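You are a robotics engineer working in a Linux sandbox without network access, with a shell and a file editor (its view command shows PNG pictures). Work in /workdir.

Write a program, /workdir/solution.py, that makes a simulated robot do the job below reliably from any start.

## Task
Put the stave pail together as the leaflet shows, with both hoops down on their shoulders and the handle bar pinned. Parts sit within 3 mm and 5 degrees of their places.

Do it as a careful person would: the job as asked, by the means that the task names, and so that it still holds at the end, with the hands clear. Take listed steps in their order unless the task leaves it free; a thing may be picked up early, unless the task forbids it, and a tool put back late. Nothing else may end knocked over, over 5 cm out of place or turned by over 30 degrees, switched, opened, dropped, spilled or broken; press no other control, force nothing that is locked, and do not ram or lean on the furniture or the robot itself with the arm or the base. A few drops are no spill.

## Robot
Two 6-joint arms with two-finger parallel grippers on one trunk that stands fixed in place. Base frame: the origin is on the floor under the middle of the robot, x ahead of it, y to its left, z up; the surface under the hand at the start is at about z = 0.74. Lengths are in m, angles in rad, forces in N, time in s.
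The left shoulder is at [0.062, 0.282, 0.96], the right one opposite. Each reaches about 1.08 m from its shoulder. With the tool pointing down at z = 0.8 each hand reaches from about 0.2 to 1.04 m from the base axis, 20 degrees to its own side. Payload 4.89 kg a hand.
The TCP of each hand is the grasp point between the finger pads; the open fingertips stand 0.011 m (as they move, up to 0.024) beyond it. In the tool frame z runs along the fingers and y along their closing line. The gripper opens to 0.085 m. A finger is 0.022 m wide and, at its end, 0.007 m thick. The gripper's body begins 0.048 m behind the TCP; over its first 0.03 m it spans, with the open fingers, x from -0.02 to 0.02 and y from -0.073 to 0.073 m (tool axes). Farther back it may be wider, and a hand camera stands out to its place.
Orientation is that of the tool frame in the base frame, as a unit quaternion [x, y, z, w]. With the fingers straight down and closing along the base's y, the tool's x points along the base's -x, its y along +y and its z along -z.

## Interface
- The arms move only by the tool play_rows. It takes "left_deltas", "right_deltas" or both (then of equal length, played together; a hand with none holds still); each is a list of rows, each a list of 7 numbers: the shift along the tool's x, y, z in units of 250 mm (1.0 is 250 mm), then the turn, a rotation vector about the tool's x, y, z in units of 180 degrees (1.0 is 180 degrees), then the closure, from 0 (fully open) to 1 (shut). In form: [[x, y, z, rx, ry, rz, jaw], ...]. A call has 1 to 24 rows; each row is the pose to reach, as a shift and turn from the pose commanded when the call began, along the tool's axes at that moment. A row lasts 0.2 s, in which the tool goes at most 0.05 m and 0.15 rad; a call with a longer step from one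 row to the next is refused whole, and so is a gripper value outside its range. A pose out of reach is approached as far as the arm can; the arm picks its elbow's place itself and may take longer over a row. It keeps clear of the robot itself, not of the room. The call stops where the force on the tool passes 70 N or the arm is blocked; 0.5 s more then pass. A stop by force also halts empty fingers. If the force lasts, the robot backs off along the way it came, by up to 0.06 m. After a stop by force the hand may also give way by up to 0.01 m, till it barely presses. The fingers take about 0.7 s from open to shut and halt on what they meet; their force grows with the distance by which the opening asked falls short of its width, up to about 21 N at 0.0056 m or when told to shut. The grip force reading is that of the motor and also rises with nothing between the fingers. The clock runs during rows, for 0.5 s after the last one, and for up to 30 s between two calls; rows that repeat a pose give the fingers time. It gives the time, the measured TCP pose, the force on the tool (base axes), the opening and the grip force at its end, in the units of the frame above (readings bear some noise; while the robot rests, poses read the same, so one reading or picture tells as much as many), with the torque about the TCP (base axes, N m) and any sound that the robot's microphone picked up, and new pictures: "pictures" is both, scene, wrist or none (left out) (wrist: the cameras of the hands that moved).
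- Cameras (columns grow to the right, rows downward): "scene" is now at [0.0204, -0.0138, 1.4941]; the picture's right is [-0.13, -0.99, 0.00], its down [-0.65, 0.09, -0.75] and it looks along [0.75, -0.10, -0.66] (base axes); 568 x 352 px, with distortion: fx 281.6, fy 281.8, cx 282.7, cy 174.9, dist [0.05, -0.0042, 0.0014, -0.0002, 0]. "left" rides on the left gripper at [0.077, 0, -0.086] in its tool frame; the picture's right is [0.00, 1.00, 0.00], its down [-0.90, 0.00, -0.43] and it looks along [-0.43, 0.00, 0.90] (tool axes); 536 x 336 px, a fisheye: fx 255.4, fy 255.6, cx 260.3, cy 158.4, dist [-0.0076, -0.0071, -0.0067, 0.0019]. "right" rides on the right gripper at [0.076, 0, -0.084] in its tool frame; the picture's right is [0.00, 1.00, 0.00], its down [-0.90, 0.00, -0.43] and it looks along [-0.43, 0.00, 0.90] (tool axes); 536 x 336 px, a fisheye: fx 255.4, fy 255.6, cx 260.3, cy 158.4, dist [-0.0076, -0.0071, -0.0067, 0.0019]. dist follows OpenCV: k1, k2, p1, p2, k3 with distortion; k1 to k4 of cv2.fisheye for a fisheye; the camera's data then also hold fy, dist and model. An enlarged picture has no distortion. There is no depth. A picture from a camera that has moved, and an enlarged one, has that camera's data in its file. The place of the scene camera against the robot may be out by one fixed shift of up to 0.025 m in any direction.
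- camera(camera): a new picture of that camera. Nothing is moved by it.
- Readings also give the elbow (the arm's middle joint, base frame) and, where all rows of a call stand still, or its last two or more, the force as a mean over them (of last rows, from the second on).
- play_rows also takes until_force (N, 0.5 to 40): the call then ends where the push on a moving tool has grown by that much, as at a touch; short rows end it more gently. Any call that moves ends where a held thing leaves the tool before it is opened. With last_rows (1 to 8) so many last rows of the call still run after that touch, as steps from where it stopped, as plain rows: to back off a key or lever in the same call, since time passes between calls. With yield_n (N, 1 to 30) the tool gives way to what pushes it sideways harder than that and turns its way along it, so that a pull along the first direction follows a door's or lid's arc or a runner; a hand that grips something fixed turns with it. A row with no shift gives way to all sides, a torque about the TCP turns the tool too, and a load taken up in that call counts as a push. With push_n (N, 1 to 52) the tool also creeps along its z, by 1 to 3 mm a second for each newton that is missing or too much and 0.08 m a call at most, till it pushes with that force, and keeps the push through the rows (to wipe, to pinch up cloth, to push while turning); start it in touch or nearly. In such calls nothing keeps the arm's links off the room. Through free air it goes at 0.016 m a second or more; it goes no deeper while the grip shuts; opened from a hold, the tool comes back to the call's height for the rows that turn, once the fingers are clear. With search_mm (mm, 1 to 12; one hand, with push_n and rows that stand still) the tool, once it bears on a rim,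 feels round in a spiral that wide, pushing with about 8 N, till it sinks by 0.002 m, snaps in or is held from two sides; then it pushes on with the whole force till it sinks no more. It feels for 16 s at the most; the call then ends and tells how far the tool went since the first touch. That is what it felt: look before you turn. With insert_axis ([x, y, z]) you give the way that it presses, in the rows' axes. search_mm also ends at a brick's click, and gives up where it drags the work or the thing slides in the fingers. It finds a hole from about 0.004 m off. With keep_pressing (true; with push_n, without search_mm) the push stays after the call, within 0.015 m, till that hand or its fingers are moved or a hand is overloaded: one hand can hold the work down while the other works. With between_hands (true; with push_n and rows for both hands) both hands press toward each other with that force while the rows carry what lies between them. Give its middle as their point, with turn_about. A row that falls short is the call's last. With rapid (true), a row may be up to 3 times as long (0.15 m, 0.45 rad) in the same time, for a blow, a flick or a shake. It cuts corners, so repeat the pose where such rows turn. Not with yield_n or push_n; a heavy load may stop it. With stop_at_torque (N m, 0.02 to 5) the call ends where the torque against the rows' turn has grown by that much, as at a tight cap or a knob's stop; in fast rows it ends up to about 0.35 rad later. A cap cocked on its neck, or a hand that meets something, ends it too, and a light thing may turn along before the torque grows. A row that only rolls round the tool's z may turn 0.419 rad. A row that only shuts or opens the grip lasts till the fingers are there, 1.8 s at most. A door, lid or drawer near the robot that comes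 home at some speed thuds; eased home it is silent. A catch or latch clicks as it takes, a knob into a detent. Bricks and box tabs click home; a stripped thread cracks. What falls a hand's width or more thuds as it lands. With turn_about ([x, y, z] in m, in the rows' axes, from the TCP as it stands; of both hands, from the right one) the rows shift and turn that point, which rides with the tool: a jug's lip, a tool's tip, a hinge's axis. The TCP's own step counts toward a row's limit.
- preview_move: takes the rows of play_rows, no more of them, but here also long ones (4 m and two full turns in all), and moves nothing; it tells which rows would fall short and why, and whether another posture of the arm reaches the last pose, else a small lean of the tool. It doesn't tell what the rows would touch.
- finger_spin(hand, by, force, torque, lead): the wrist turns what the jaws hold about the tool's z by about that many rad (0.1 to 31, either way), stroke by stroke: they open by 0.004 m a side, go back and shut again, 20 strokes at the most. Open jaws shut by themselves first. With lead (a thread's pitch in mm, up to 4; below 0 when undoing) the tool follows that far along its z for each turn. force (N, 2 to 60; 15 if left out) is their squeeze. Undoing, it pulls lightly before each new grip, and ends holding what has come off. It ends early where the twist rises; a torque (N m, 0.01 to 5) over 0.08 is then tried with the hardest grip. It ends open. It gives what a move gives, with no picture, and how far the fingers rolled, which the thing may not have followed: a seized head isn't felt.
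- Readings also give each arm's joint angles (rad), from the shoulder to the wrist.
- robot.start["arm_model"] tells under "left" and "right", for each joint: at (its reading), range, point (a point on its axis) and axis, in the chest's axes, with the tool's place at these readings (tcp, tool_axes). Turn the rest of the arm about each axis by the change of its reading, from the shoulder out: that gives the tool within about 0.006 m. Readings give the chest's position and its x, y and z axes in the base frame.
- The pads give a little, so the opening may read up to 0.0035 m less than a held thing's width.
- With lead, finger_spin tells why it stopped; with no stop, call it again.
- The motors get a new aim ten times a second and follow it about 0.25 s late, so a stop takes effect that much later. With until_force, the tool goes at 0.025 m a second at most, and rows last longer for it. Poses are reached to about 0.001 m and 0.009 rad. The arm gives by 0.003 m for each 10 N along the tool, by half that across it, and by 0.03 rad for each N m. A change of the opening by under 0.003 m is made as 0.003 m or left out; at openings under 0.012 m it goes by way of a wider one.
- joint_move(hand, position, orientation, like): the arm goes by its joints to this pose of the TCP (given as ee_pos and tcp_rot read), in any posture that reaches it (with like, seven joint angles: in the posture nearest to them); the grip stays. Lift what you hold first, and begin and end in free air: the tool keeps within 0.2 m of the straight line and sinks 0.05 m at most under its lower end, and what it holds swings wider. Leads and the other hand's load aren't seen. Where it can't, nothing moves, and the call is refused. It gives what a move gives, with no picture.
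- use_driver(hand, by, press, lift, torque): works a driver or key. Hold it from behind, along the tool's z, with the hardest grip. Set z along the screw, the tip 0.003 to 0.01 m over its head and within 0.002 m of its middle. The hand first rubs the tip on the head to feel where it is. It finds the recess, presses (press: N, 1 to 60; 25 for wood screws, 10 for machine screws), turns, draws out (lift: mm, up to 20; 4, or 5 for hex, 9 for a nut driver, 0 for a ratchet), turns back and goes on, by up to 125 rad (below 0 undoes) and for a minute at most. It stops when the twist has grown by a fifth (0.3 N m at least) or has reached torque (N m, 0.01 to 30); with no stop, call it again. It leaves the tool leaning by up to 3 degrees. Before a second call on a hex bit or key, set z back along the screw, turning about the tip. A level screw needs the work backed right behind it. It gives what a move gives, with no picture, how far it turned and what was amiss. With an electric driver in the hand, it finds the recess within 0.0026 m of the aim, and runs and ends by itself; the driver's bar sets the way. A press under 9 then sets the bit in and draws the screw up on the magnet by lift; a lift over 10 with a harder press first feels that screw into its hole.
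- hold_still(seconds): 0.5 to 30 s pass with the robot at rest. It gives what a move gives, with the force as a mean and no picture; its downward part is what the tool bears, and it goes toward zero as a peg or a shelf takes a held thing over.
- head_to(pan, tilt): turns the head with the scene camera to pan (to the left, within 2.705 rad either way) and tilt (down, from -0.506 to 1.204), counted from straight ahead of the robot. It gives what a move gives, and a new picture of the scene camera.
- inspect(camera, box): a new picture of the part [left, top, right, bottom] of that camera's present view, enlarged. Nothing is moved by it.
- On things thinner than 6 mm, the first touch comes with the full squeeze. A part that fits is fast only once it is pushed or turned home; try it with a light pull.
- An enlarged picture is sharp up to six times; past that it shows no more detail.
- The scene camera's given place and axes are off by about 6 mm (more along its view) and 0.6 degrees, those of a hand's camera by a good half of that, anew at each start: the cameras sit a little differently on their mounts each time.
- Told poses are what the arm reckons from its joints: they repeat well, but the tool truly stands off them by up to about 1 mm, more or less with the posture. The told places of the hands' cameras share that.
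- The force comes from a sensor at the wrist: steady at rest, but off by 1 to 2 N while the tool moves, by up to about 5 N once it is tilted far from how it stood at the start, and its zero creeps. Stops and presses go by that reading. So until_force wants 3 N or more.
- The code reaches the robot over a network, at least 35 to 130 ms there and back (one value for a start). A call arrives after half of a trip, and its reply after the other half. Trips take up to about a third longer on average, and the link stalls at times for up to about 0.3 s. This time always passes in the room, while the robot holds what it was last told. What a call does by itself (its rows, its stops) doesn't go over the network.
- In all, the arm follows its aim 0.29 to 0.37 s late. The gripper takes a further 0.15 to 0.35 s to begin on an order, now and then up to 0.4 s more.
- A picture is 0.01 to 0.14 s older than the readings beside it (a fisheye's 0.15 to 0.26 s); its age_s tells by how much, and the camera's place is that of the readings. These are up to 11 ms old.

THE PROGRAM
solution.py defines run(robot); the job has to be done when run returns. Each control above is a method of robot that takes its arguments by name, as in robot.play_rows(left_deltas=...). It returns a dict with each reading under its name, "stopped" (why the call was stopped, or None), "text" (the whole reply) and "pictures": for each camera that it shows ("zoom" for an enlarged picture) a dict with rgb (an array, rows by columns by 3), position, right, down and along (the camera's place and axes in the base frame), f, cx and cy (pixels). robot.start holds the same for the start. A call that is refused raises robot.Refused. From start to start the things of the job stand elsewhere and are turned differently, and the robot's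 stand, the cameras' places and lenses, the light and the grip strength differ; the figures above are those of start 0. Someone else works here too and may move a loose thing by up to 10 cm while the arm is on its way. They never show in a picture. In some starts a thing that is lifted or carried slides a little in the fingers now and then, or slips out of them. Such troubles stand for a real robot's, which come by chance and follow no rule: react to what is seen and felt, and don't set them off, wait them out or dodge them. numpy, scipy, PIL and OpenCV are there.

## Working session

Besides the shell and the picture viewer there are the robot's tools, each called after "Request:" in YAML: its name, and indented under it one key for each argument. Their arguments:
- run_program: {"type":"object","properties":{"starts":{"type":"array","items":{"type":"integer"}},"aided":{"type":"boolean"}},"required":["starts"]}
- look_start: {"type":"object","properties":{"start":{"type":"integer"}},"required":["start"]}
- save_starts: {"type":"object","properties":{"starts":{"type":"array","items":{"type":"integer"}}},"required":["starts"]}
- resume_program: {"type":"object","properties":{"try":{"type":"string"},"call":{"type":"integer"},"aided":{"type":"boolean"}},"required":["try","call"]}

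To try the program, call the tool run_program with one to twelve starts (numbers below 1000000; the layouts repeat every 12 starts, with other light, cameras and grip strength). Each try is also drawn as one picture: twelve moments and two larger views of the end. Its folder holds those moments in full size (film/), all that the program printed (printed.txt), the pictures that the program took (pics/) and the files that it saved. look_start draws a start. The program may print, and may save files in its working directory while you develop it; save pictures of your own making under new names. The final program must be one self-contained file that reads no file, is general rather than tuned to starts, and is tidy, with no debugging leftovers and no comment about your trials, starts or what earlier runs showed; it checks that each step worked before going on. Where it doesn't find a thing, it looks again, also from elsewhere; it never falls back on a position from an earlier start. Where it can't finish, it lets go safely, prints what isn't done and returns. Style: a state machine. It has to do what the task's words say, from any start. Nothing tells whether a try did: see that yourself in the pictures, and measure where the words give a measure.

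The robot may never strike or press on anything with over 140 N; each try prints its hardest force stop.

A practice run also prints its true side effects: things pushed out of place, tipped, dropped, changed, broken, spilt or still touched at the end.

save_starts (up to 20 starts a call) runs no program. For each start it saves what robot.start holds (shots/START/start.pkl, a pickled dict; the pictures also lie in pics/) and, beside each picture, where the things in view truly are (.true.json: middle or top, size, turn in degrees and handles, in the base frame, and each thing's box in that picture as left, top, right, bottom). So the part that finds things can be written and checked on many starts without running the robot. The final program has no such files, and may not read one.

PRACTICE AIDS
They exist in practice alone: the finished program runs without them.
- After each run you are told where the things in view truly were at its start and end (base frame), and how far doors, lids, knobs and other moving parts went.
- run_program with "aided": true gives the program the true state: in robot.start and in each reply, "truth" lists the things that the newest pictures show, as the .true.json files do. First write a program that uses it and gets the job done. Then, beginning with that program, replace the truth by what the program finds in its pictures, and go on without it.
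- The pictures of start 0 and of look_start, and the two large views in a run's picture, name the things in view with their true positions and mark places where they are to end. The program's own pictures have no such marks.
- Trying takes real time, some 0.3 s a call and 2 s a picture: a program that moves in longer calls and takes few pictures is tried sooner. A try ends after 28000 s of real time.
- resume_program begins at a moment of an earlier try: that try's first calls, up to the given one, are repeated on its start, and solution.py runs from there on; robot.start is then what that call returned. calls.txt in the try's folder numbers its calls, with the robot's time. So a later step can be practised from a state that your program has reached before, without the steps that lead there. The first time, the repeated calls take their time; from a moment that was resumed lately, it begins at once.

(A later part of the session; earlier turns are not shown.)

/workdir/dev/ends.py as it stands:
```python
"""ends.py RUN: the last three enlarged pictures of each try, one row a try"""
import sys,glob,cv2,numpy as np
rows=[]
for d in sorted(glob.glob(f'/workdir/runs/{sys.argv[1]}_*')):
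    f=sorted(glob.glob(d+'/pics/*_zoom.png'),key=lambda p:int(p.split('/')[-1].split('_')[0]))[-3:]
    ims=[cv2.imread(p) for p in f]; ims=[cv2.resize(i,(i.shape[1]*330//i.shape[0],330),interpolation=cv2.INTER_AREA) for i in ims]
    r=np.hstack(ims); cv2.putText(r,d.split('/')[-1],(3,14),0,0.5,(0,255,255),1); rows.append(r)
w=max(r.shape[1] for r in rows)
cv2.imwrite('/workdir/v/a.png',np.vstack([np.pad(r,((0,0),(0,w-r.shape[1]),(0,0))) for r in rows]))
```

View /workdir/v/a.png

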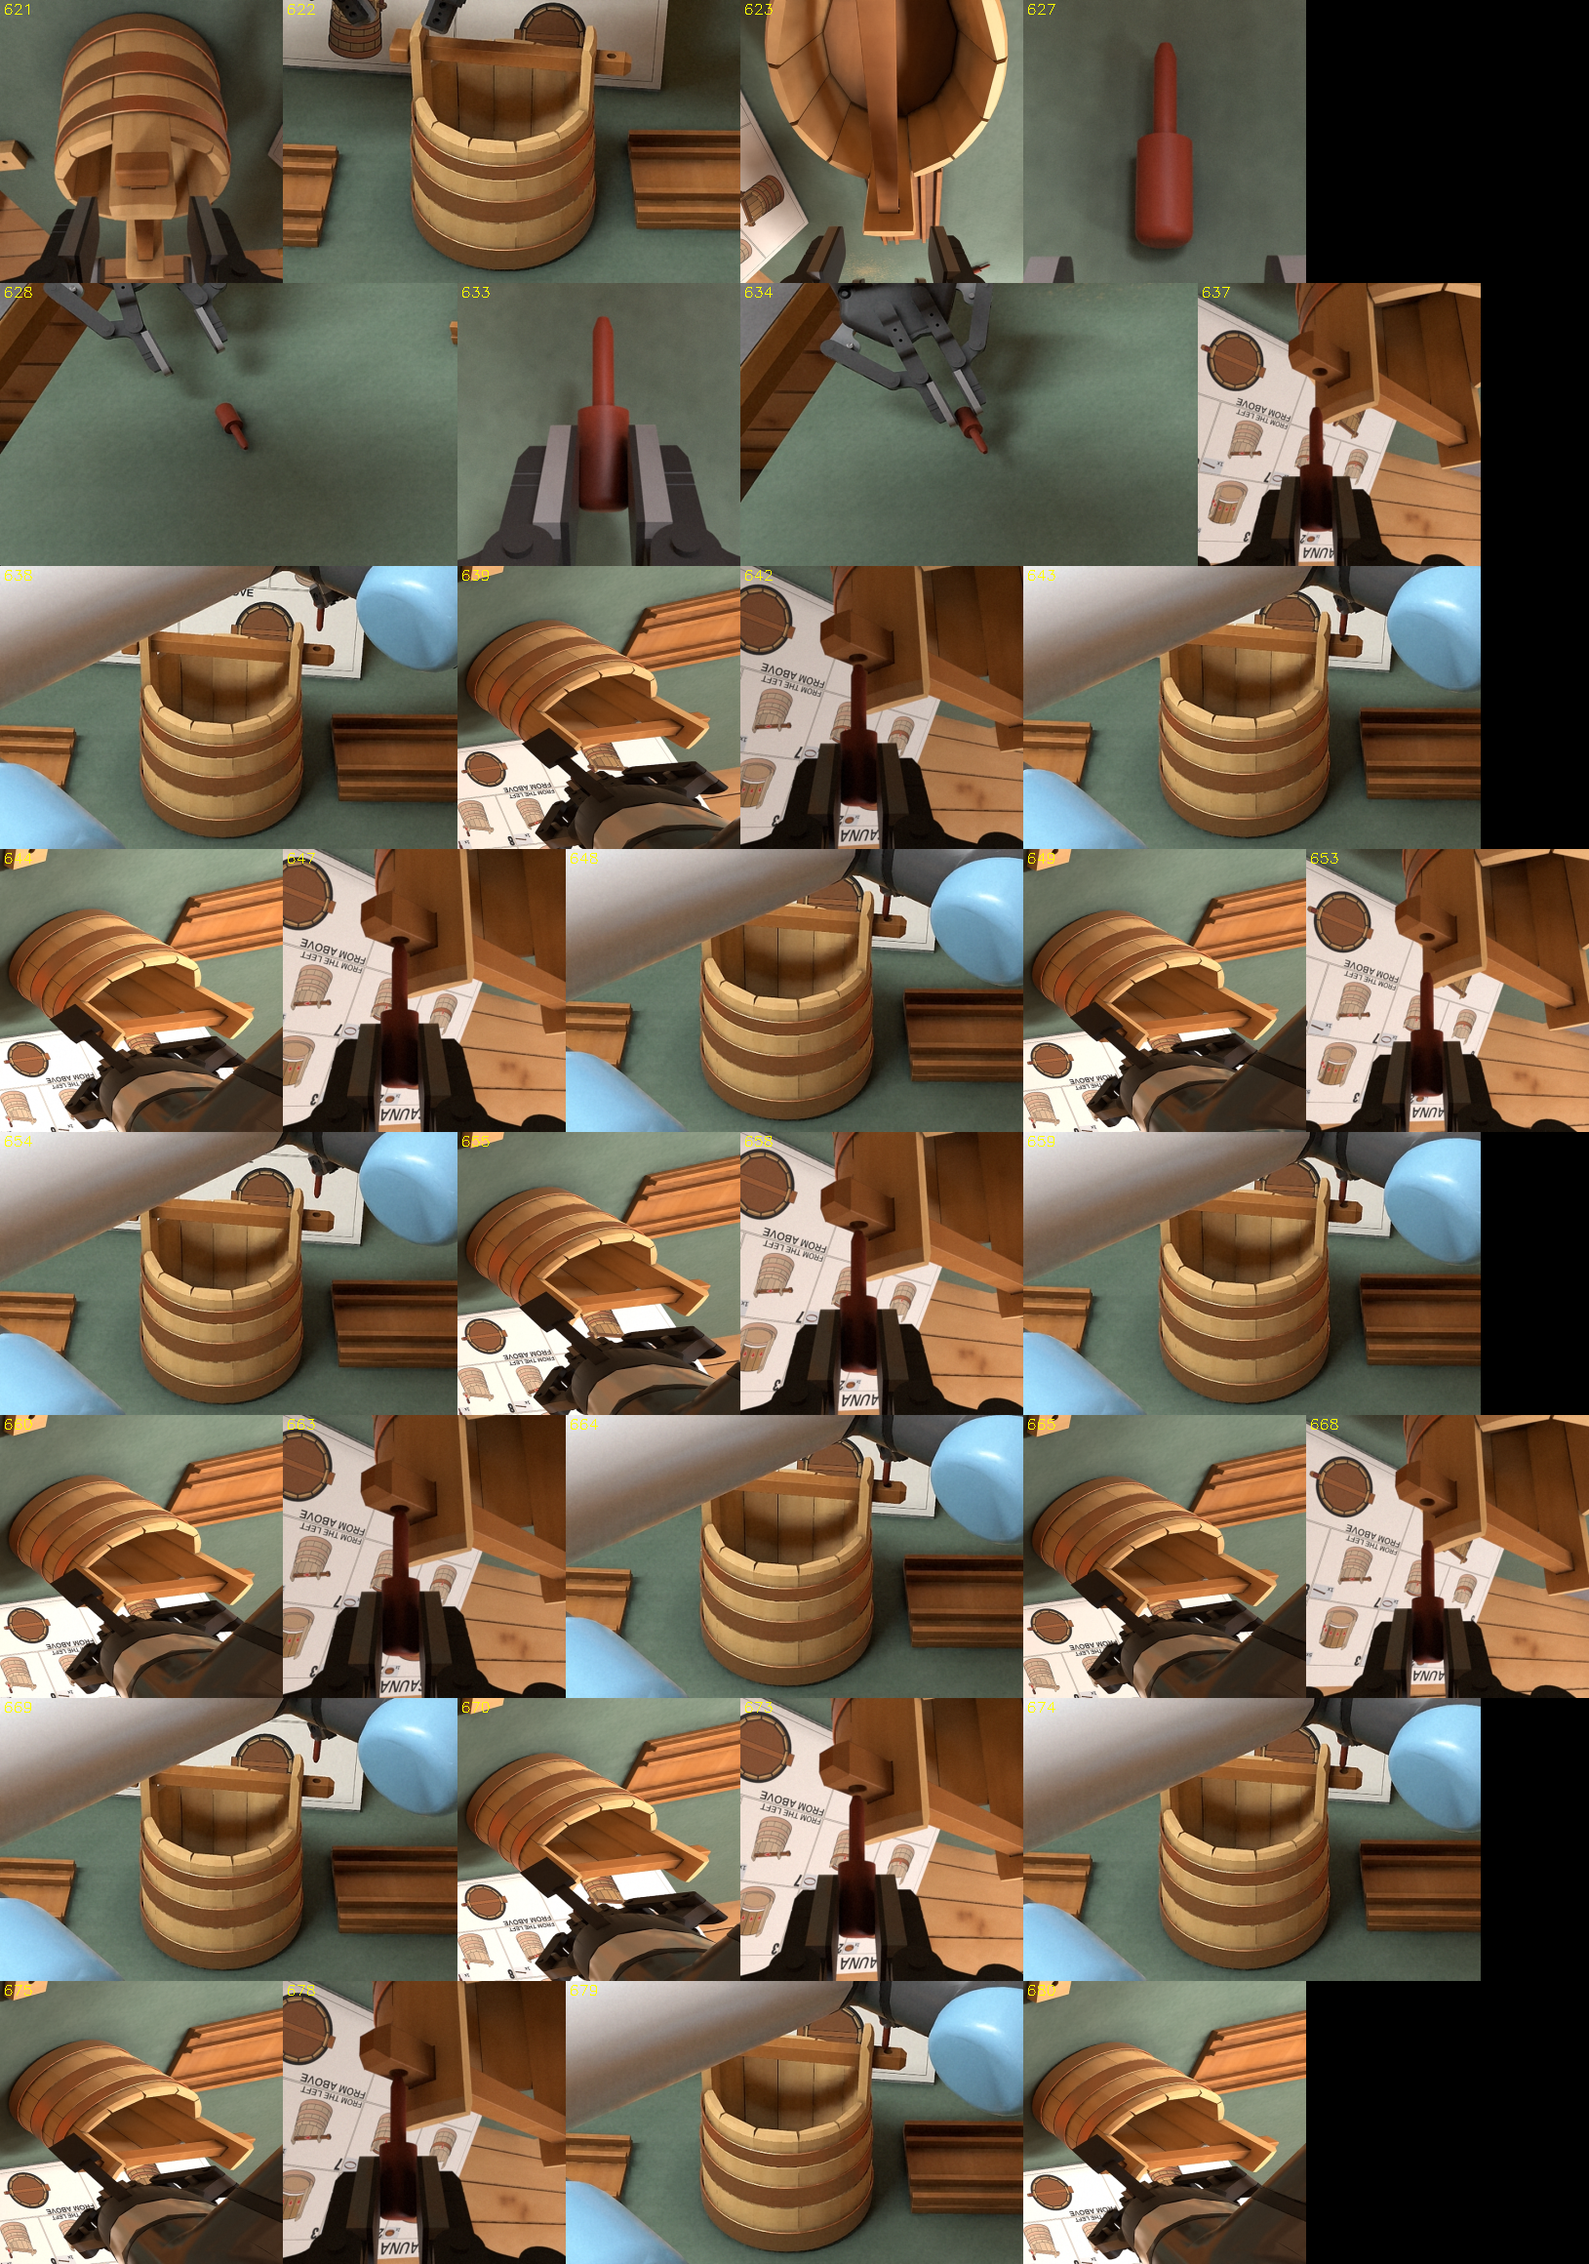

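```bash
cd /workdir && cat dev/pat.py; python dev/pat.py 061_start120 | cut -c1-3000; python dev/pat.py 061_start114 | cut -c1-3000
```

```text
import sys,os
d='/workdir/runs/'+sys.argv[1]
L=[l.split() for l in open(d+'/calls.txt') if l[0].isdigit()]
s='';out=[]
for l in L:
    c={'play_rows':'p','inspect':'i','camera':'c','head_to':'h'}.get(l[3],'?')
    if int(l[0])%100==1: out.append(s); s=f'{l[0]:>4} {l[1]:>7} '
    s+=c
out.append(s); print('\n'.join(out))
f=sorted((int(x.split('_')[0]),x.split('_')[1][0]) for x in os.listdir(d+'/pics') if x.endswith('png'))
print(' '.join(f'{n}{c}' for (n,c),(m,e) in zip(f[1:],f) if (c=='z' and n!=m+1) or (c=='s' and e!='s')))

   1     1.1 hcppcpcpcpcpcpcpcpcpcpcppcpcpcppcpcpcpcpcpcpcpcpcpcppcpcpcpphciiipppiiippppppppcpcpcpcpcpcpcpcpcpcpp
 101   172.2 cpcpcppcpcpcpcpcpcpcpcpcpcppcpcpcpphciiippiiippppiiipppppppiipppiiippppppppcpcpcpcpcpcpcpcpcpcppcpcp
 201   343.0 cppcpcpcpcpcpcpcpcpcpcppcpcpcpphciiippiiippppiiipiiippppiiippiiippppiiippiiippppppiiipiiippppiiippii
 301   506.2 ippppiipiiippppiiippiiippppiiipiiippppiiippiippppiipiiippppiiippiiippppiiippiiippppiiippiiippppiiipp
 401   648.5 iiippppiiippiiippppiiipiiippppiiippiiippppiiipiiippppiiipppiiippppiiippiiippppiiippiiippppcpcpcpcpcp
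 501   780.2 cpcpcpcpcppcpcpcppcpcpcpcpcpcpcpcpcpcppcpcpcpphciiippiiippppiiippiiippppppiipiiippppiiipppiiippppppp
 601   968.3 pcpcpcpcpcpcpcpcpcpcppcpcpcppcpcpcpcpcpcpcpcpcpcppcpcpcpphciiippiiippppiiipppiiippppppiiipiiippppiii
 701  1141.7 ppiiippppiiipiiippiiipppiiippiiippppiipiiippiiipppiiipppiiipppppppcpcpcpcpcpcpcpcpcpcppcpcpcppcpcpcp
 801  1277.0 cpcpcpcpcpcpcppcpcpcpphciiipppiiippppppppcpcpcpcpcpcpcpcpcpcppcpcpcppcpcpcpcpcpcpcpcpcpcppcpcpcpphci
 901  1482.7 iipppiiippppppppcpcpcpcpcpcpcpcpcpcppcpcpcppcpcpcpcpcpcpcpcpcpcppcpcpcphciiipppiiippppppppcpcpcpcpcp
1001  1655.9 cpcpcpcpcppcpcpcppcpcpcpcpcpcpcpcpcpcppcpcpcphciiipppiiippppppppcpcpcpcpcpcpcpcpcpcppcpcpcppcpcpcpcp
1101  1838.7 cpcpcpcpcpcppcpcpcpphciiiiiippiiippppiiipppiiippppppiiippiiippiiipppppiiippppiiipppppiiippiippppiipp
1201  2027.2 iiipiiippiiippiiippiiippiipp
0s 73s 82z 158s 165z 173z 184z 189z 261s 268z 275z 279z 287z 292z 299z 305z 314z 318z 326z 331z 338z 342z 349z 354z 362z 366z 373z 378z 385z 388z 395z 400z 408z 413z 420z 425z 433z 438z 445z 450z 457z 462z 469z 474z 481z 485z 493z 499z 506z 511z 518z 521z 524z 589s 596z 603z 608z 617z 620z 628z 634z 703s 710z 717z 723z 732z 736z 743z 749z 756z 760z 765z 771z 776z 783z 786z 791z 797z 804z 871s 879z 947s 955z 1022s 1030z 1097s 1105z 1173s 1183z 1190z 1196z 1205z 1210z 1215z 1223z 1230z 1238z 1244z 1250z 1254z 1258z 1263z 1268z 1273z 1278z

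   1     1.1 hcppcpcpcpcpcpcpcpcpcpcppcpcpcppcpcpcpcpcpcpcpcpcpcppcpcpcppppcpcpcpcpcpcpcpcpcpcppcpcpcppcpcpcpcpcp
 101   172.2 cpcpcpcpcppcpcpcpphciiippiiippppiiippppppiippiiippppiiipppppppiippiiipppppppppcpcpcpcpcpcpcpcpcpcppc
 201   366.5 pcpcppcpcpcpcpcpcpcpcpcpcppcpcpcpphciiippiiipppppppppcpcpcpcpcpcpcpcpcpcppcpcpcppcpcpcpcpcpcpcpcpcpc
 301   547.5 ppcpcpcpphciiippiiipppppppppcpcpcpcpcpcpcpcpcpcppcpcpcppcpcpcpcpcpcpcpcpcpcppcpcpcpphciiippiiipppppp
 401   773.6 pppcpcpcpcpcpcpcpcpcpcppcpcpcppcpcpcpcpcpcpcpcpcpcppcpcpcpphciiippiiipppppppppcpcpcpcpcpcpcpcpcpcppc
 501   953.5 pcpcppcpcpcpcpcpcpcpcpcpcppcpcpcpphciiippiiippppiiipppppppiiippiiippppiiippppppiippiippppiippiiipppp
 601  1127.9 ppiiipiiippppiiippiiippppiippiiippppppiiippiiippppiiipppiiippppiiipiiippppiiippiippppiipiiippppiiipp
 701  1260.7 iippppiipiiippppiiippiiippppiiipiiippppiiippiippppiipiiippppiiippiiippppiiipiiippppiiippiiippppiippi
 801  1391.7 iippppiiippiiippppiiipiiippppiiipppiiippppppppcpcpcpcpcpcpcpcpcpcppcpcpcppcpcpcpcpcpcpcpcpcpcppcpcpc
 901  1552.9 pphciiipppiiippppppppcpcpcpcpcpcpcpcpcpcppcpcpcppcpcpcpcpcpcpcpcpcpcppcpcpcpphciiippiiippppiiippiiip
1001  1759.9 pppppiiippiiippppiiippiiippppiiipppiiippppppiippiiippppiiippiiippppiiipiiippiiipppiiippiiippppiiippp
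1101  1903.0 ppppppiiippiiippppiiipiiippiiipppiiipppiiippppiiippiiippiiipppppiiippppiiipppppiiippiippppiippiiippi
1201  2045.8 iippiiippiiippiipp
0s 141s 149z 156z 166z 171z 178z 189z 194z 267s 274z 346s 353z 424s 431z 501s 508z 578s 585z 592z 602z 607z 614z 624z 628z 634z 638z 647z 651z 658z 664z 671z 675z 684z 689z 696z 702z 710z 714z 721z 726z 732z 735z 742z 747z 753z 757z 764z 769z 776z 780z 787z 792z 798z 801z 809z 814z 821z 825z 832z 837z 844z 848z 855z 860z 868z 872z 879z 885z 953s 961z 1029s 1036z 1043z 1048z 1057z 1062z 1069z 1074z 1081z 1087z 1097z 1101z 1108z 1113z 1120z 1124z 1129z 1135z 1140z 1147z 1159z 1165z 1172z 1176z 1181z 1187z 1193z 1200z 1205z 1210z 1218z 1225z 1233z 1239z 1245z 1249z 1254z 1259z 1264z 1269z
```

```bash
cd /workdir && sed -n 86,520p src/f_grasp.py
```

```text
PINCH = {"wide": 11 * MM, "narrow": 9 * MM}


def rim_grasps(radius, height, depth, faces):
    grasps = []
    for out in map(heading, np.arange(24) * math.pi / 12):
        for face in faces:
            for tilt in degrees(0, 20):
                along = -face * EZ * math.cos(tilt) + np.cross(EZ, out) * math.sin(tilt)
                z = height / 2 + face * (height / 2 - depth + 11 * MM * abs(math.sin(tilt)))
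                grasps += both_ways((radius - MM) * out + z * EZ, along, out, 2 * MM, 8 * tilt ** 2, True)
    return grasps


def bar_grasps():
    grasps = []
    for face in (1, -1):
        for tilt in np.radians([0, 10, 20, 30]):
            along = np.array([math.sin(tilt), 0, -face * math.cos(tilt)])
            z = -face * (4.7 * MM - 11 * MM * math.sin(tilt))
            x = BAR_NECK - 3.5 * MM - 11 * MM * math.cos(tilt)
            grasps += both_ways([x, 0, z], along, EY, 30 * MM, 5 * tilt ** 2, True)
    for closing, down in ((EY, EZ), (EY, -EZ), (EZ, EY), (EZ, -EY)):
        for tilt in degrees(0, 30):
            for x in (0.0, -0.03, 0.03, 0.06):
                tip = x * EX + (4.5 * MM - 11 * MM * abs(math.sin(tilt))) * down
                grasps += both_ways(tip, down * math.cos(tilt) + EX * math.sin(tilt), closing, BAR_SIDE,
                                    10 * abs(x) + tilt ** 2)
    return grasps


def pin_grasps():
    grasps = []
    for out in map(heading, np.arange(24) * math.pi / 12):
        closing = np.cross(EZ, out)
        grasps += both_ways((PIN_SHAFT + 15 * MM) * EZ, -EZ, closing, 2 * PIN_HEAD_R, 0.0, True)
        for tilt, deep in itertools.product(np.radians([35, 45, 55, 65, 75]), (5.2 * MM, 4 * MM)):
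            tip = (11 * MM * math.cos(tilt) - deep) * out + (PIN_SHAFT + 3 * MM + 11 * MM * math.sin(tilt)) * EZ
            grasps += both_ways(tip, -out * math.sin(tilt) - EZ * math.cos(tilt), closing, 2 * PIN_HEAD_R,
                                300 * (5.2 * MM - deep), True)
    return grasps


GRASPS = {kind: stave_grasps(kind) for kind in STAVE_LENGTH}
GRASPS.update({kind: rim_grasps(*HOOPS[kind], PINCH[kind], (1, -1)) for kind in HOOPS})
GRASPS.update(bottom=rim_grasps(RIM, RIM_TOP, 8 * MM, (1,)), bar=bar_grasps(), pin=pin_grasps())


# ------------------------------------------------------------------ planning

class Seat:
    """A place for a part and the poses by which it gets there from free air.

    `helper` is the hold that the other hand has to take, `sight` are points on lines of sight that should stay free.
    """

    def __init__(self, name, way, cost=0.0, helper=None, sight=None):
        self.name, self.way, self.cost, self.helper, self.sight = name, np.array(way), cost, helper, sight

    def hidden_by(self, arm, q, width):
        if self.sight is None:
            return False
        T, links = arm.kin.forward(q)
        beside = np.linalg.norm(self.sight[:, None] - arm_balls(links)[0], axis=2) - 1.15 * BALL_RADII
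        return min(beside.min(), gripper_gaps(apply(inv(T[0]), self.sight), width).min()) < 0


class Choice:
    def __init__(self, cost, **fields):
        self.cost = cost
        self.__dict__.update(fields)


def cheapest(options, examine, bound=math.inf, patience=40):
    """The best choice among (least cost, option) pairs, which `examine` turns into a choice or into None."""
    best = None
    for floor, option in sorted(options, key=lambda pair: pair[0]):
        patience -= best is not None
        if floor >= bound or patience < 0:
            break
        choice = examine(option)
        if choice and floor + choice.cost < bound:
            best = choice
            bound = best.cost = floor + choice.cost
    return best


def tightness(clearance):
    """What a small clearance costs."""
    return math.inf if clearance < 1.2 * MM else max(0.0, 7 * MM - clearance) ** 2 / (3 * MM) ** 2


def strain(q):
    """What awkward postures cost: a nearly straight elbow, a wrist near its limits."""
    over = lambda value, limit: np.maximum(value - limit, 0)
    return (3 * over(-q[..., 2], -0.5) + over(np.abs(q[..., 4] - math.pi / 2), 0.5) + 0.04 * np.abs(q[..., 5])
            + 2 * over(np.abs(q[..., 5]), 2.8) + over(np.abs(q[..., 1] + q[..., 2] - q[..., 3]), 0.8))


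def backed(T, distance):
    return T @ pose(-distance * EZ)


def covered(space, thing):
    """Whether something lies on the thing."""
    near = space.points[space.tree.query_ball_point(thing.middle, thing.shape.radius + 0.03)]
    near = near[near[:, 2] > thing.skin[:, 2].min() + 0.008]
    lifted = [thing.shape.depths(apply(inv(shifted(thing.T, up * EZ)), near)).min(1) for up in (0, 0.006, 0.014, 0.03)]
    return ((np.min(lifted[1:], 0) < -2.5 * MM) & (lifted[0] > -1.5 * MM)).sum() > 5


def pick_options(world, arm, thing, grasps):
    """The grasps that the arm reaches from above, with what they cost."""
    if not grasps:
        return []
    T = thing.T @ np.reshape([g.T for g in grasps], (-1, 4, 4))
    q, ok = arm.kin.inverse(T)
    ok &= (T[:, 2, 2] < -0.3) & arm.kin.inverse(backed(T, 0.05))[1] & arm.kin.inverse(pose(0.03 * EZ) @ T)[1]
    pads = np.array([[11 * MM, g.width / 2 + 11 * MM, fingertip(g.width + 8 * MM)] for g in grasps])
    ok &= T[:, 2, 3] - (np.abs(T[:, 2, :3]) * pads).sum(1) > world.table_z
    cost = strain(q) + 1.5 * (1 + T[:, 2, 2]) + sum(2.0 * (np.abs(T - miss).max((1, 2)) < 0.2) for miss in thing.misses)
    return [(cost[k] + grasps[k].cost, grasps[k]) for k in np.nonzero(ok)[0]]


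def examine_pick(space, arm, thing, grasp):
    T = thing.T @ grasp.T
    corners = apply(T, np.vstack([gripper_corners(grasp.width + play) for play in (0, 8 * MM)]))
    if space.world.room_gaps(corners).min() < 1.0 * MM:
        return None
    closed = min(space.hand_gap(T, grasp.width, 7 * MM), space.hand_gap(shifted(T, 0.025 * EZ), grasp.width, 7 * MM))
    if closed < 1.2 * MM or space.arm_gaps(arm.kin, arm.joints(T), OPEN)[0] < 0.012:
        return None

    def examine(play):
        gaps = [space.hand_gap(backed(T, back), grasp.width + play, 7 * MM) for back in (0, 0.02, 0.05)]
        if space.world.room_gaps(apply(T, gripper_corners(grasp.width + play))).min() < 1.3 * MM:
            return None
        return Choice(tightness(min(closed, *gaps)), action="pick", arm=arm, thing=thing, grasp=grasp,
                      opening=grasp.width + play)

    return cheapest([(0.0, 20 * MM), (0.3, 13 * MM), (1.5, 8 * MM)], examine)


class Stance:
    """An arm imagined at a pose."""

    def __init__(self, arm, T, width):
        self.arm, self.T, self.width = arm, T, width
        self.balls = arm_balls(arm.kin.forward(arm.joints(T))[1])[0]
        self.space = Space(World(), beside=self)

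    def leaves_room(self, arm, T, width, least=3 * MM):
        return (arm is not self.arm and self.space.arm_gaps(arm.kin, arm.joints(T), width)[0] > 0.015
                and self.space.hand_gap(T, width) > least and self.space.hand_gap(backed(T, 0.04), width) > 2 * least)


def plan_holds(world, arms, thing, grasps):
    """All ways to take hold of a thing where it stands, best first."""
    space, holds = Space(world, [thing] + [arm.load for arm in arms]), []
    for arm in arms:
        for cost, grasp in pick_options(world, arm, thing, grasps):
            hold = examine_pick(space, arm, thing, grasp)
            if hold and hold.cost < math.inf:
                hold.cost += cost
                hold.stance = Stance(arm, thing.T @ grasp.T, grasp.width)
                holds.append(hold)
    return sorted(holds, key=lambda hold: hold.cost)


RELEASE = 9 * MM


def plan_seat(space, arm, shape, grip, width, seats, slack=0.0):
    """The best seat for a part that is held with the tool pose `grip` in its frame. `slack` eases the margins."""
    def examine(seat):
        tools = seat.way @ grip
        if seat.helper and not all(seat.helper.stance.leaves_room(arm, T, width, 3 * MM - slack) for T in tools[::-1]):
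            return None
        if space.load_gap(shape, seat.way[0]) < 6 * MM - slack:
            return None
        if space.arm_gaps(arm.kin, arm.kin.inverse(tools)[0], width).min() < 0.012 - slack:
            return None
        gaps = [space.hand_gap(T, width, 7 * MM) for T in tools[:-1]]
        gaps += [space.hand_gap(backed(tools[-1], back), width + RELEASE, 7 * MM) for back in (0, 0.03)]
        gaps.append(space.world.room_gaps(apply(tools[-1], gripper_corners(width))).min() + 4 * MM)
        return Choice(tightness(min(gaps) + slack / 2) / 2, seat=seat)

    options = []
    ends = np.array([[seat.way[0] @ grip, seat.way[-1] @ grip, backed(seat.way[-1] @ grip, 0.04)] for seat in seats])
    q, ok = arm.kin.inverse(ends, LEAST_BEND - 40 * slack)
    for seat, rows, fine in zip(seats, q.reshape(-1, 3, 6), ok.reshape(-1, 3)):
        if fine.all() and np.ptp(rows, axis=0).max() < 1.0:
            options.append((seat.cost + strain(rows).max() + 4.0 * seat.hidden_by(arm, rows[0], width), seat))
    return cheapest(options, examine, patience=8)


def hands_apart(giving, taking):
    """The least clearance between two grippers on one part, as the second comes and the first leaves."""
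    near = gripper_skin(round(giving.width / MM) + 10)
    gaps = [gripper_gaps(apply(inv(backed(taking.T, a)) @ backed(giving.T, b), near[::3]), taking.width + 20 * MM).min()
            for a, b in ((0, 0), (0.04, 0), (0, 0.04))]
    return min(gaps)


def takers(space, arm, thing, seats):
    """The final grasps with which the arm could seat the thing, best first."""
    found = []
    for grasp in sorted((g for g in GRASPS[thing.kind] if g.final), key=lambda g: g.cost):
        if len(found) >= 12:
            break
        seating = plan_seat(space, arm, thing.shape, grasp.T, grasp.width, seats)
        if seating:
            found.append((grasp.cost + seating.cost, grasp))
    return sorted(found, key=lambda pair: pair[0])


RELAY = 4.0


def plan_fetch(world, arms, things, seats):
    """The best thing to take next, with which arm and grasp, be it straight to a seat or by way of the other hand."""
    best = None
    spaces = {thing: Space(world, [thing]) for thing in things}
    things = [thing for thing in things if not covered(spaces[thing], thing)]
    for relay, thing, arm in itertools.product((False, True), things, arms):
        space, bound = spaces[thing], best.cost if best else math.inf
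        least = min(seat.cost for seat in seats)
        floor = relay * RELAY + least
        options = pick_options(world, arm, thing, [g for g in GRASPS[thing.kind] if g.final != relay])
        options = [(cost + floor, grasp) for cost, grasp in options if cost + floor < bound]
        seconds = takers(space, arms[1 - arms.index(arm)], thing, seats) if relay and options else []

        def examine(grasp):
            pick = examine_pick(space, arm, thing, grasp)
            if pick and relay:
                rest = next((cost for cost, second in seconds if hands_apart(grasp, second) > 8 * MM), math.inf)
            else:
                seating = pick and plan_seat(space, arm, thing.shape, grasp.T, grasp.width, seats)
                rest = seating.cost if seating else math.inf
            if pick:
                pick.cost += rest - least
            return pick

        if seconds or not relay:
            best = cheapest(options, examine, bound) or best
    return best


def plan_relay(world, giver, taker, seats, places):
    """Where the giver should hold out its load, and how the taker should grasp it."""
    thing = giver.load
    space = Space(world, [thing])
    giving = Choice(0, T=inv(giver.grip), width=giver.width)
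    turns = Rotation.random(1500, random_state=0).as_matrix()
    held = np.array([[pose(place - R @ thing.shape.middle, R) for R in turns] for place in places]).reshape(-1, 4, 4)

    def postures(arm, T):
        q, ok = arm.kin.inverse(T)
        return q, np.where(ok & arm.kin.inverse(backed(T, 0.07))[1], strain(q) + 2 * (1 + T[:, 2, 2]) ** 2, math.inf)

    giver_q, giver_cost = postures(giver, held @ giving.T)
    giver_cost += 0.1 * np.abs(giver_q - giver.joints(giver.T)).sum(1)
    giver_cost += 10 * np.repeat(world.exposure(places), len(turns))
    carried = apply(giver.grip, thing.shape.sparse)

    def examine(grasp):
        apart = hands_apart(giving, grasp)
        taker_q, taker_cost = postures(taker, held @ grasp.T)
        total = giver_cost + taker_cost
        for k in np.argsort(total)[:40 * (apart > 5 * MM)]:
            if (total[k] < math.inf and space.gaps(giver.kin, giver_q[k], OPEN, carried)[0] >= MARGIN
                    and space.gaps(taker.kin, taker_q[k], OPEN)[0] >= MARGIN):
                stance = Stance(giver, held[k] @ giving.T, giver.width)
                if stance.leaves_room(taker, held[k] @ grasp.T, grasp.width):
                    return Choice(total[k] + tightness(apart / 2), held=held[k], grasp=grasp)
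        return None

    return cheapest(takers(space, taker, thing, seats), examine, patience=5)


UPSIDES = {"short": [EZ, EY, -EY], "long": [EZ, EY, -EY], "bar": [EZ, -EZ, EY, -EY], "wide": [EZ, -EZ],
           "narrow": [EZ, -EZ], "bottom": [EZ], "pin": [heading(k * math.pi / 12) for k in range(24)]}


def upside(kind, tool):
    """Of the sides that a part can rest with upward, the one toward a tool with this pose in the part's frame."""
    return min(UPSIDES[kind], key=lambda up: up @ tool[:3, 2])


def plan_lift(world, arms, things):
    """The best grasp on any of the things that is only to be set down elsewhere."""
    best = None
    for thing in things:
        space = Space(world, [thing])
        grasps = [g for g in GRASPS[thing.kind] if upside(thing.kind, g.T) @ g.T[:3, 2] < -0.55]
        for arm in [] if covered(space, thing) else arms:
            examine = functools.partial(examine_pick, space, arm, thing)
            best = cheapest(pick_options(world, arm, thing, grasps), examine, best.cost if best else math.inf) or best
    return best


def plan_parking(world, arm, avoid):
    """The tool's pose at which its load comes to rest in the open, well away from the point to avoid."""
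    thing, space = arm.load, Space(world, [arm.load])
    up = upside(thing.kind, inv(arm.grip))
    tool = pose(R=frame(up, np.roll(up, 1) + 0.1).T) @ pose(-thing.shape.middle) @ inv(arm.grip)
    load = apply(arm.grip, thing.shape.sparse)
    lowest = apply(tool, np.vstack([load, *gripper_corners(arm.width)]))[:, 2].min()
    spots = layers((lattice(world.table + [[0.13], [-0.13]], 0.03), world.table_z))
    room = space.near(spots + 0.02 * EZ, 0.2) - np.linalg.norm(apply(tool, load)[:, :2], axis=1).max()
    reach = np.linalg.norm((spots - arm.base)[:, :2], axis=1)
    costs = (30 * np.maximum(0.08 - room, 0) + 20 * np.maximum(0.28 - np.linalg.norm(spots - avoid, axis=1), 0)
             + 10 * np.maximum(reach - 0.66, 0) + np.linalg.norm(spots - thing.middle, axis=1))
    T = np.array([pose(spot - lowest * EZ, rot(k * math.pi / 4 * EZ)) @ tool for spot in spots for k in range(8)])
    q, ok = arm.kin.inverse(T)
    ok &= arm.kin.inverse(pose(0.14 * EZ) @ T)[1]
    costs = np.repeat(costs, 8) + 2 * strain(q)

    def examine(T):
        above = arm.kin.inverse([shifted(T, up * EZ) for up in (0.02, 0.06)])[0]
        free = space.gaps(arm.kin, above, arm.width + 0.02, load)[0].min() > 0.012
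        free = free and min(space.hand_gap(T, OPEN), space.load_gap(thing.shape, T @ arm.grip)) > 0.012
        return Choice(0, T=T) if free else None

    return cheapest(zip(costs[ok], T[ok]), examine)


def laid_flat(world, thing):
    """The pose of a lying thing once it has nothing under it but the table."""
    up = thing.T[:3, :3] @ upside(thing.kind, inv(thing.T) @ pose(R=DOWN))
    flat = centred(thing.kind, thing.middle, rot(math.acos(min(up[2], 1)) * unit(np.cross(up, EZ))) @ thing.T[:3, :3])
    return shifted(flat.T, (world.table_z - flat.skin[:, 2].min()) * EZ)


def plan_drag(world, arms, thing):
    """A press with the shut fingers, and a pull, that bring a lying thing to where it can be lifted."""
    space, flat, axis = Space(world, [thing]), laid_flat(world, thing), thing.T[:3, :3] @ thing.shape.axis
    if thing.kind not in SLENDER or abs(axis[2]) > 0.4:
        return None
    near = space.points[space.tree.query_ball_point(thing.middle, 0.22)]
    overlap = lambda shift: (thing.shape.depths(apply(inv(shifted(thing.T, shift)), near)).min(1) < -MM).sum()
    bearing, at_first = math.atan2(axis[1], axis[0]), overlap(0 * EZ)

    def press(T, along, R):
        spot = pose(apply(T, thing.shape.middle + along * thing.shape.axis), R)
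        skin = apply(T, thing.shape.skin)
        under = np.all(np.abs(apply(inv(spot), skin)[:, :2]) < [12 * MM, 8 * MM], 1)
        return pose([*spot[:2, 3], skin[under, 2].max(initial=world.table_z) + fingertip(0.0)], R)

    @functools.lru_cache(maxsize=None)
    def outcome(a, length):
        end = shifted(flat, length * heading(a))
        free = all(overlap(d * heading(a)) <= at_first + 4 for d in np.arange(0.006, length, 0.006))
        free = free and space.load_gap(thing.shape, end) > 6 * MM
        return free and plan_lift(world.changed([thing]), arms, [thing.at(end)])

    def examine(option):
        arm, along, R, a, length = option
        T, shift = press(thing.T, along, R), length * heading(a)
        poses = [shifted(T, up * EZ) for up in (0.05, 0.02, 0)]
        poses += [shifted(press(flat, along, R), t * shift) for t in (0.6, 1)]
        if not outcome(a, length) or not arm.reaches(poses):
            return None
        if space.arm_gaps(arm.kin, arm.kin.inverse(poses)[0], 0.0).min() < 0.012:
            return None
        clearance = min(space.hand_gap(T, 0.0, 7 * MM) for T in poses + [shifted(T, t * shift) for t in (0.15, 0.35)])
        return Choice(tightness(clearance) + outcome(a, length).cost, action="drag", arm=arm, thing=thing, T=T,
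                      lowest=min(T[2, 3], poses[-1][2, 3]) - 6 * MM, shift=shift)

    futile = [unit(shift) for middle, shift in world.drags if np.linalg.norm(middle - thing.middle) < 8 * MM]
    options = []
    for arm, along, k in itertools.product(arms, np.array([0, 0.3, -0.3, 0.6, -0.6]) * thing.shape.radius, range(4)):
        R = rot((bearing + k * math.pi / 2) * EZ) @ DOWN
        posture = strain(arm.joints(pose(thing.middle, R))) + 0.5 * (k % 2)
        for a, length in itertools.product(np.arange(12) * math.pi / 6, (0.04, 0.07, 0.11)):
            cost = posture + 10 * length + abs(along) * (5 + 60 * abs(math.sin(a)))
            cost += sum(4 * max(tried @ heading(bearing + a), 0) ** 4 for tried in futile)
            options.append((cost, (arm, along, R, bearing + a, length)))
    return cheapest(options, examine, patience=60)


def slides_freely(space, thing, shift):
    least = min(space.load_gap(thing.shape, thing.T), 8 * MM)
    return all(space.load_gap(thing.shape, shifted(thing.T, t * shift)) >= least for t in (0.25, 0.5, 0.75, 1))


def plan_draw(world, arms, ring, shift):
    """A pinch on the rim of the bottom or of a hoop, by which it can be drawn along the table."""
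    space = Space(world, [ring])
    leading = [g for g in GRASPS[ring.kind] if unit((ring.T @ g.T)[:2, 3] - ring.middle[:2]) @ unit(shift[:2]) > 0.7]
    for hold in plan_holds(world, arms, ring, leading):
        way = [shifted(hold.stance.T, t * shift) for t in (0.25, 0.5, 0.75, 1)]
        if hold.arm.reaches(way) and min(space.hand_gap(T, 0.015) for T in way) > 4 * MM:
            hold.action, hold.opening, hold.shift = "draw", 11 * MM, shift
            return hold
    return None


def first(plans):
    return next(filter(None, plans), None)


def plan_removal(world, arms, crowd, thing):
    """A way to draw a hoop out from under a thing, or else to lift or drag one of the crowd round it."""
    def draws(hoop):
        space, away = Space(world, [hoop, thing]), math.atan2(*(hoop.middle - thing.middle)[1::-1])
        shifts = [length * heading(away + a) for length in (0.07, 0.05, 0.03) for a in degrees(0, 20, 40)]
        on_table = lambda point: np.all((point[:2] > world.table[0] + 0.05) & (point[:2] < world.table[1] - 0.05))
        return (plan_draw(world, arms, hoop, shift) for shift in shifts
                if on_table(hoop.middle + shift) and slides_freely(space, hoop, shift))

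    under = [t for t in crowd if t.kind in HOOPS and cKDTree(t.skin).query(thing.skin)[0].min() < 6 * MM]
    return (first(plan for hoop in under for plan in draws(hoop)) or plan_lift(world, arms, crowd)
            or first(plan_drag(world, arms, t) for t in crowd))


def plan_clearing(world, arms, things, loose):
    """The first step toward getting one of the things into the open: on the thing itself, or on what is in its way."""
    def by(planner, thing):
        beside = cKDTree(thing.skin)
        crowd = [t for t in loose if t is not thing and beside.query(t.skin[::5])[0].min() < 0.08]
        plan = planner(world, arms, thing)
        if plan or not crowd or not planner(world.changed(crowd), arms, thing):
            return plan
        needed = [t for t in crowd if not planner(world.changed(set(crowd) - {t}), arms, thing)]
        return plan_removal(world, arms, needed, thing) or plan_removal(world, arms, crowd, thing)

    lift = lambda world, arms, thing: plan_lift(world, arms, [thing])
    indirect = (by(planner, thing) for planner in (lift, plan_drag) for thing in things)
    return plan_lift(world, arms, things) or first(indirect)


FARTHEST = 0.845
```

```bash
cd /workdir; ls; cmp solution.py dev/built_059.py && echo same; wc -l src/*.py solution.py; ls runs | tail -20
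```

```text
build.py
dev
pics
runs
shots
solution.py
src
src_bak1
src_bak2
src_bak3
src_bak4
src_bak5
src_bak6
src_bak7
src_bak8
start0
v
same
   170 src/a_geom.py
    97 src/b_camera.py
   324 src/c_shapes.py
   278 src/d_fit.py
   354 src/e_motion.py
   532 src/f_grasp.py
   433 src/g_find.py
   796 src/h_job.py
  2984 solution.py
  5968 total
057_start97
057_start98
057_start99
058_start98
059_start100
059_start101
059_start102
059_start103
059_start104
059_start105
060_start106
060_start107
060_start108
060_start109
060_start110
060_start111
061_start114
061_start115
061_start120
061_start121
```

```bash
cd /workdir; python dev/ends.py 061; ls -la v/a.png
```

```text
-rw-r--r-- 1 agent agent 2370835 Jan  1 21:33 v/a.png
```

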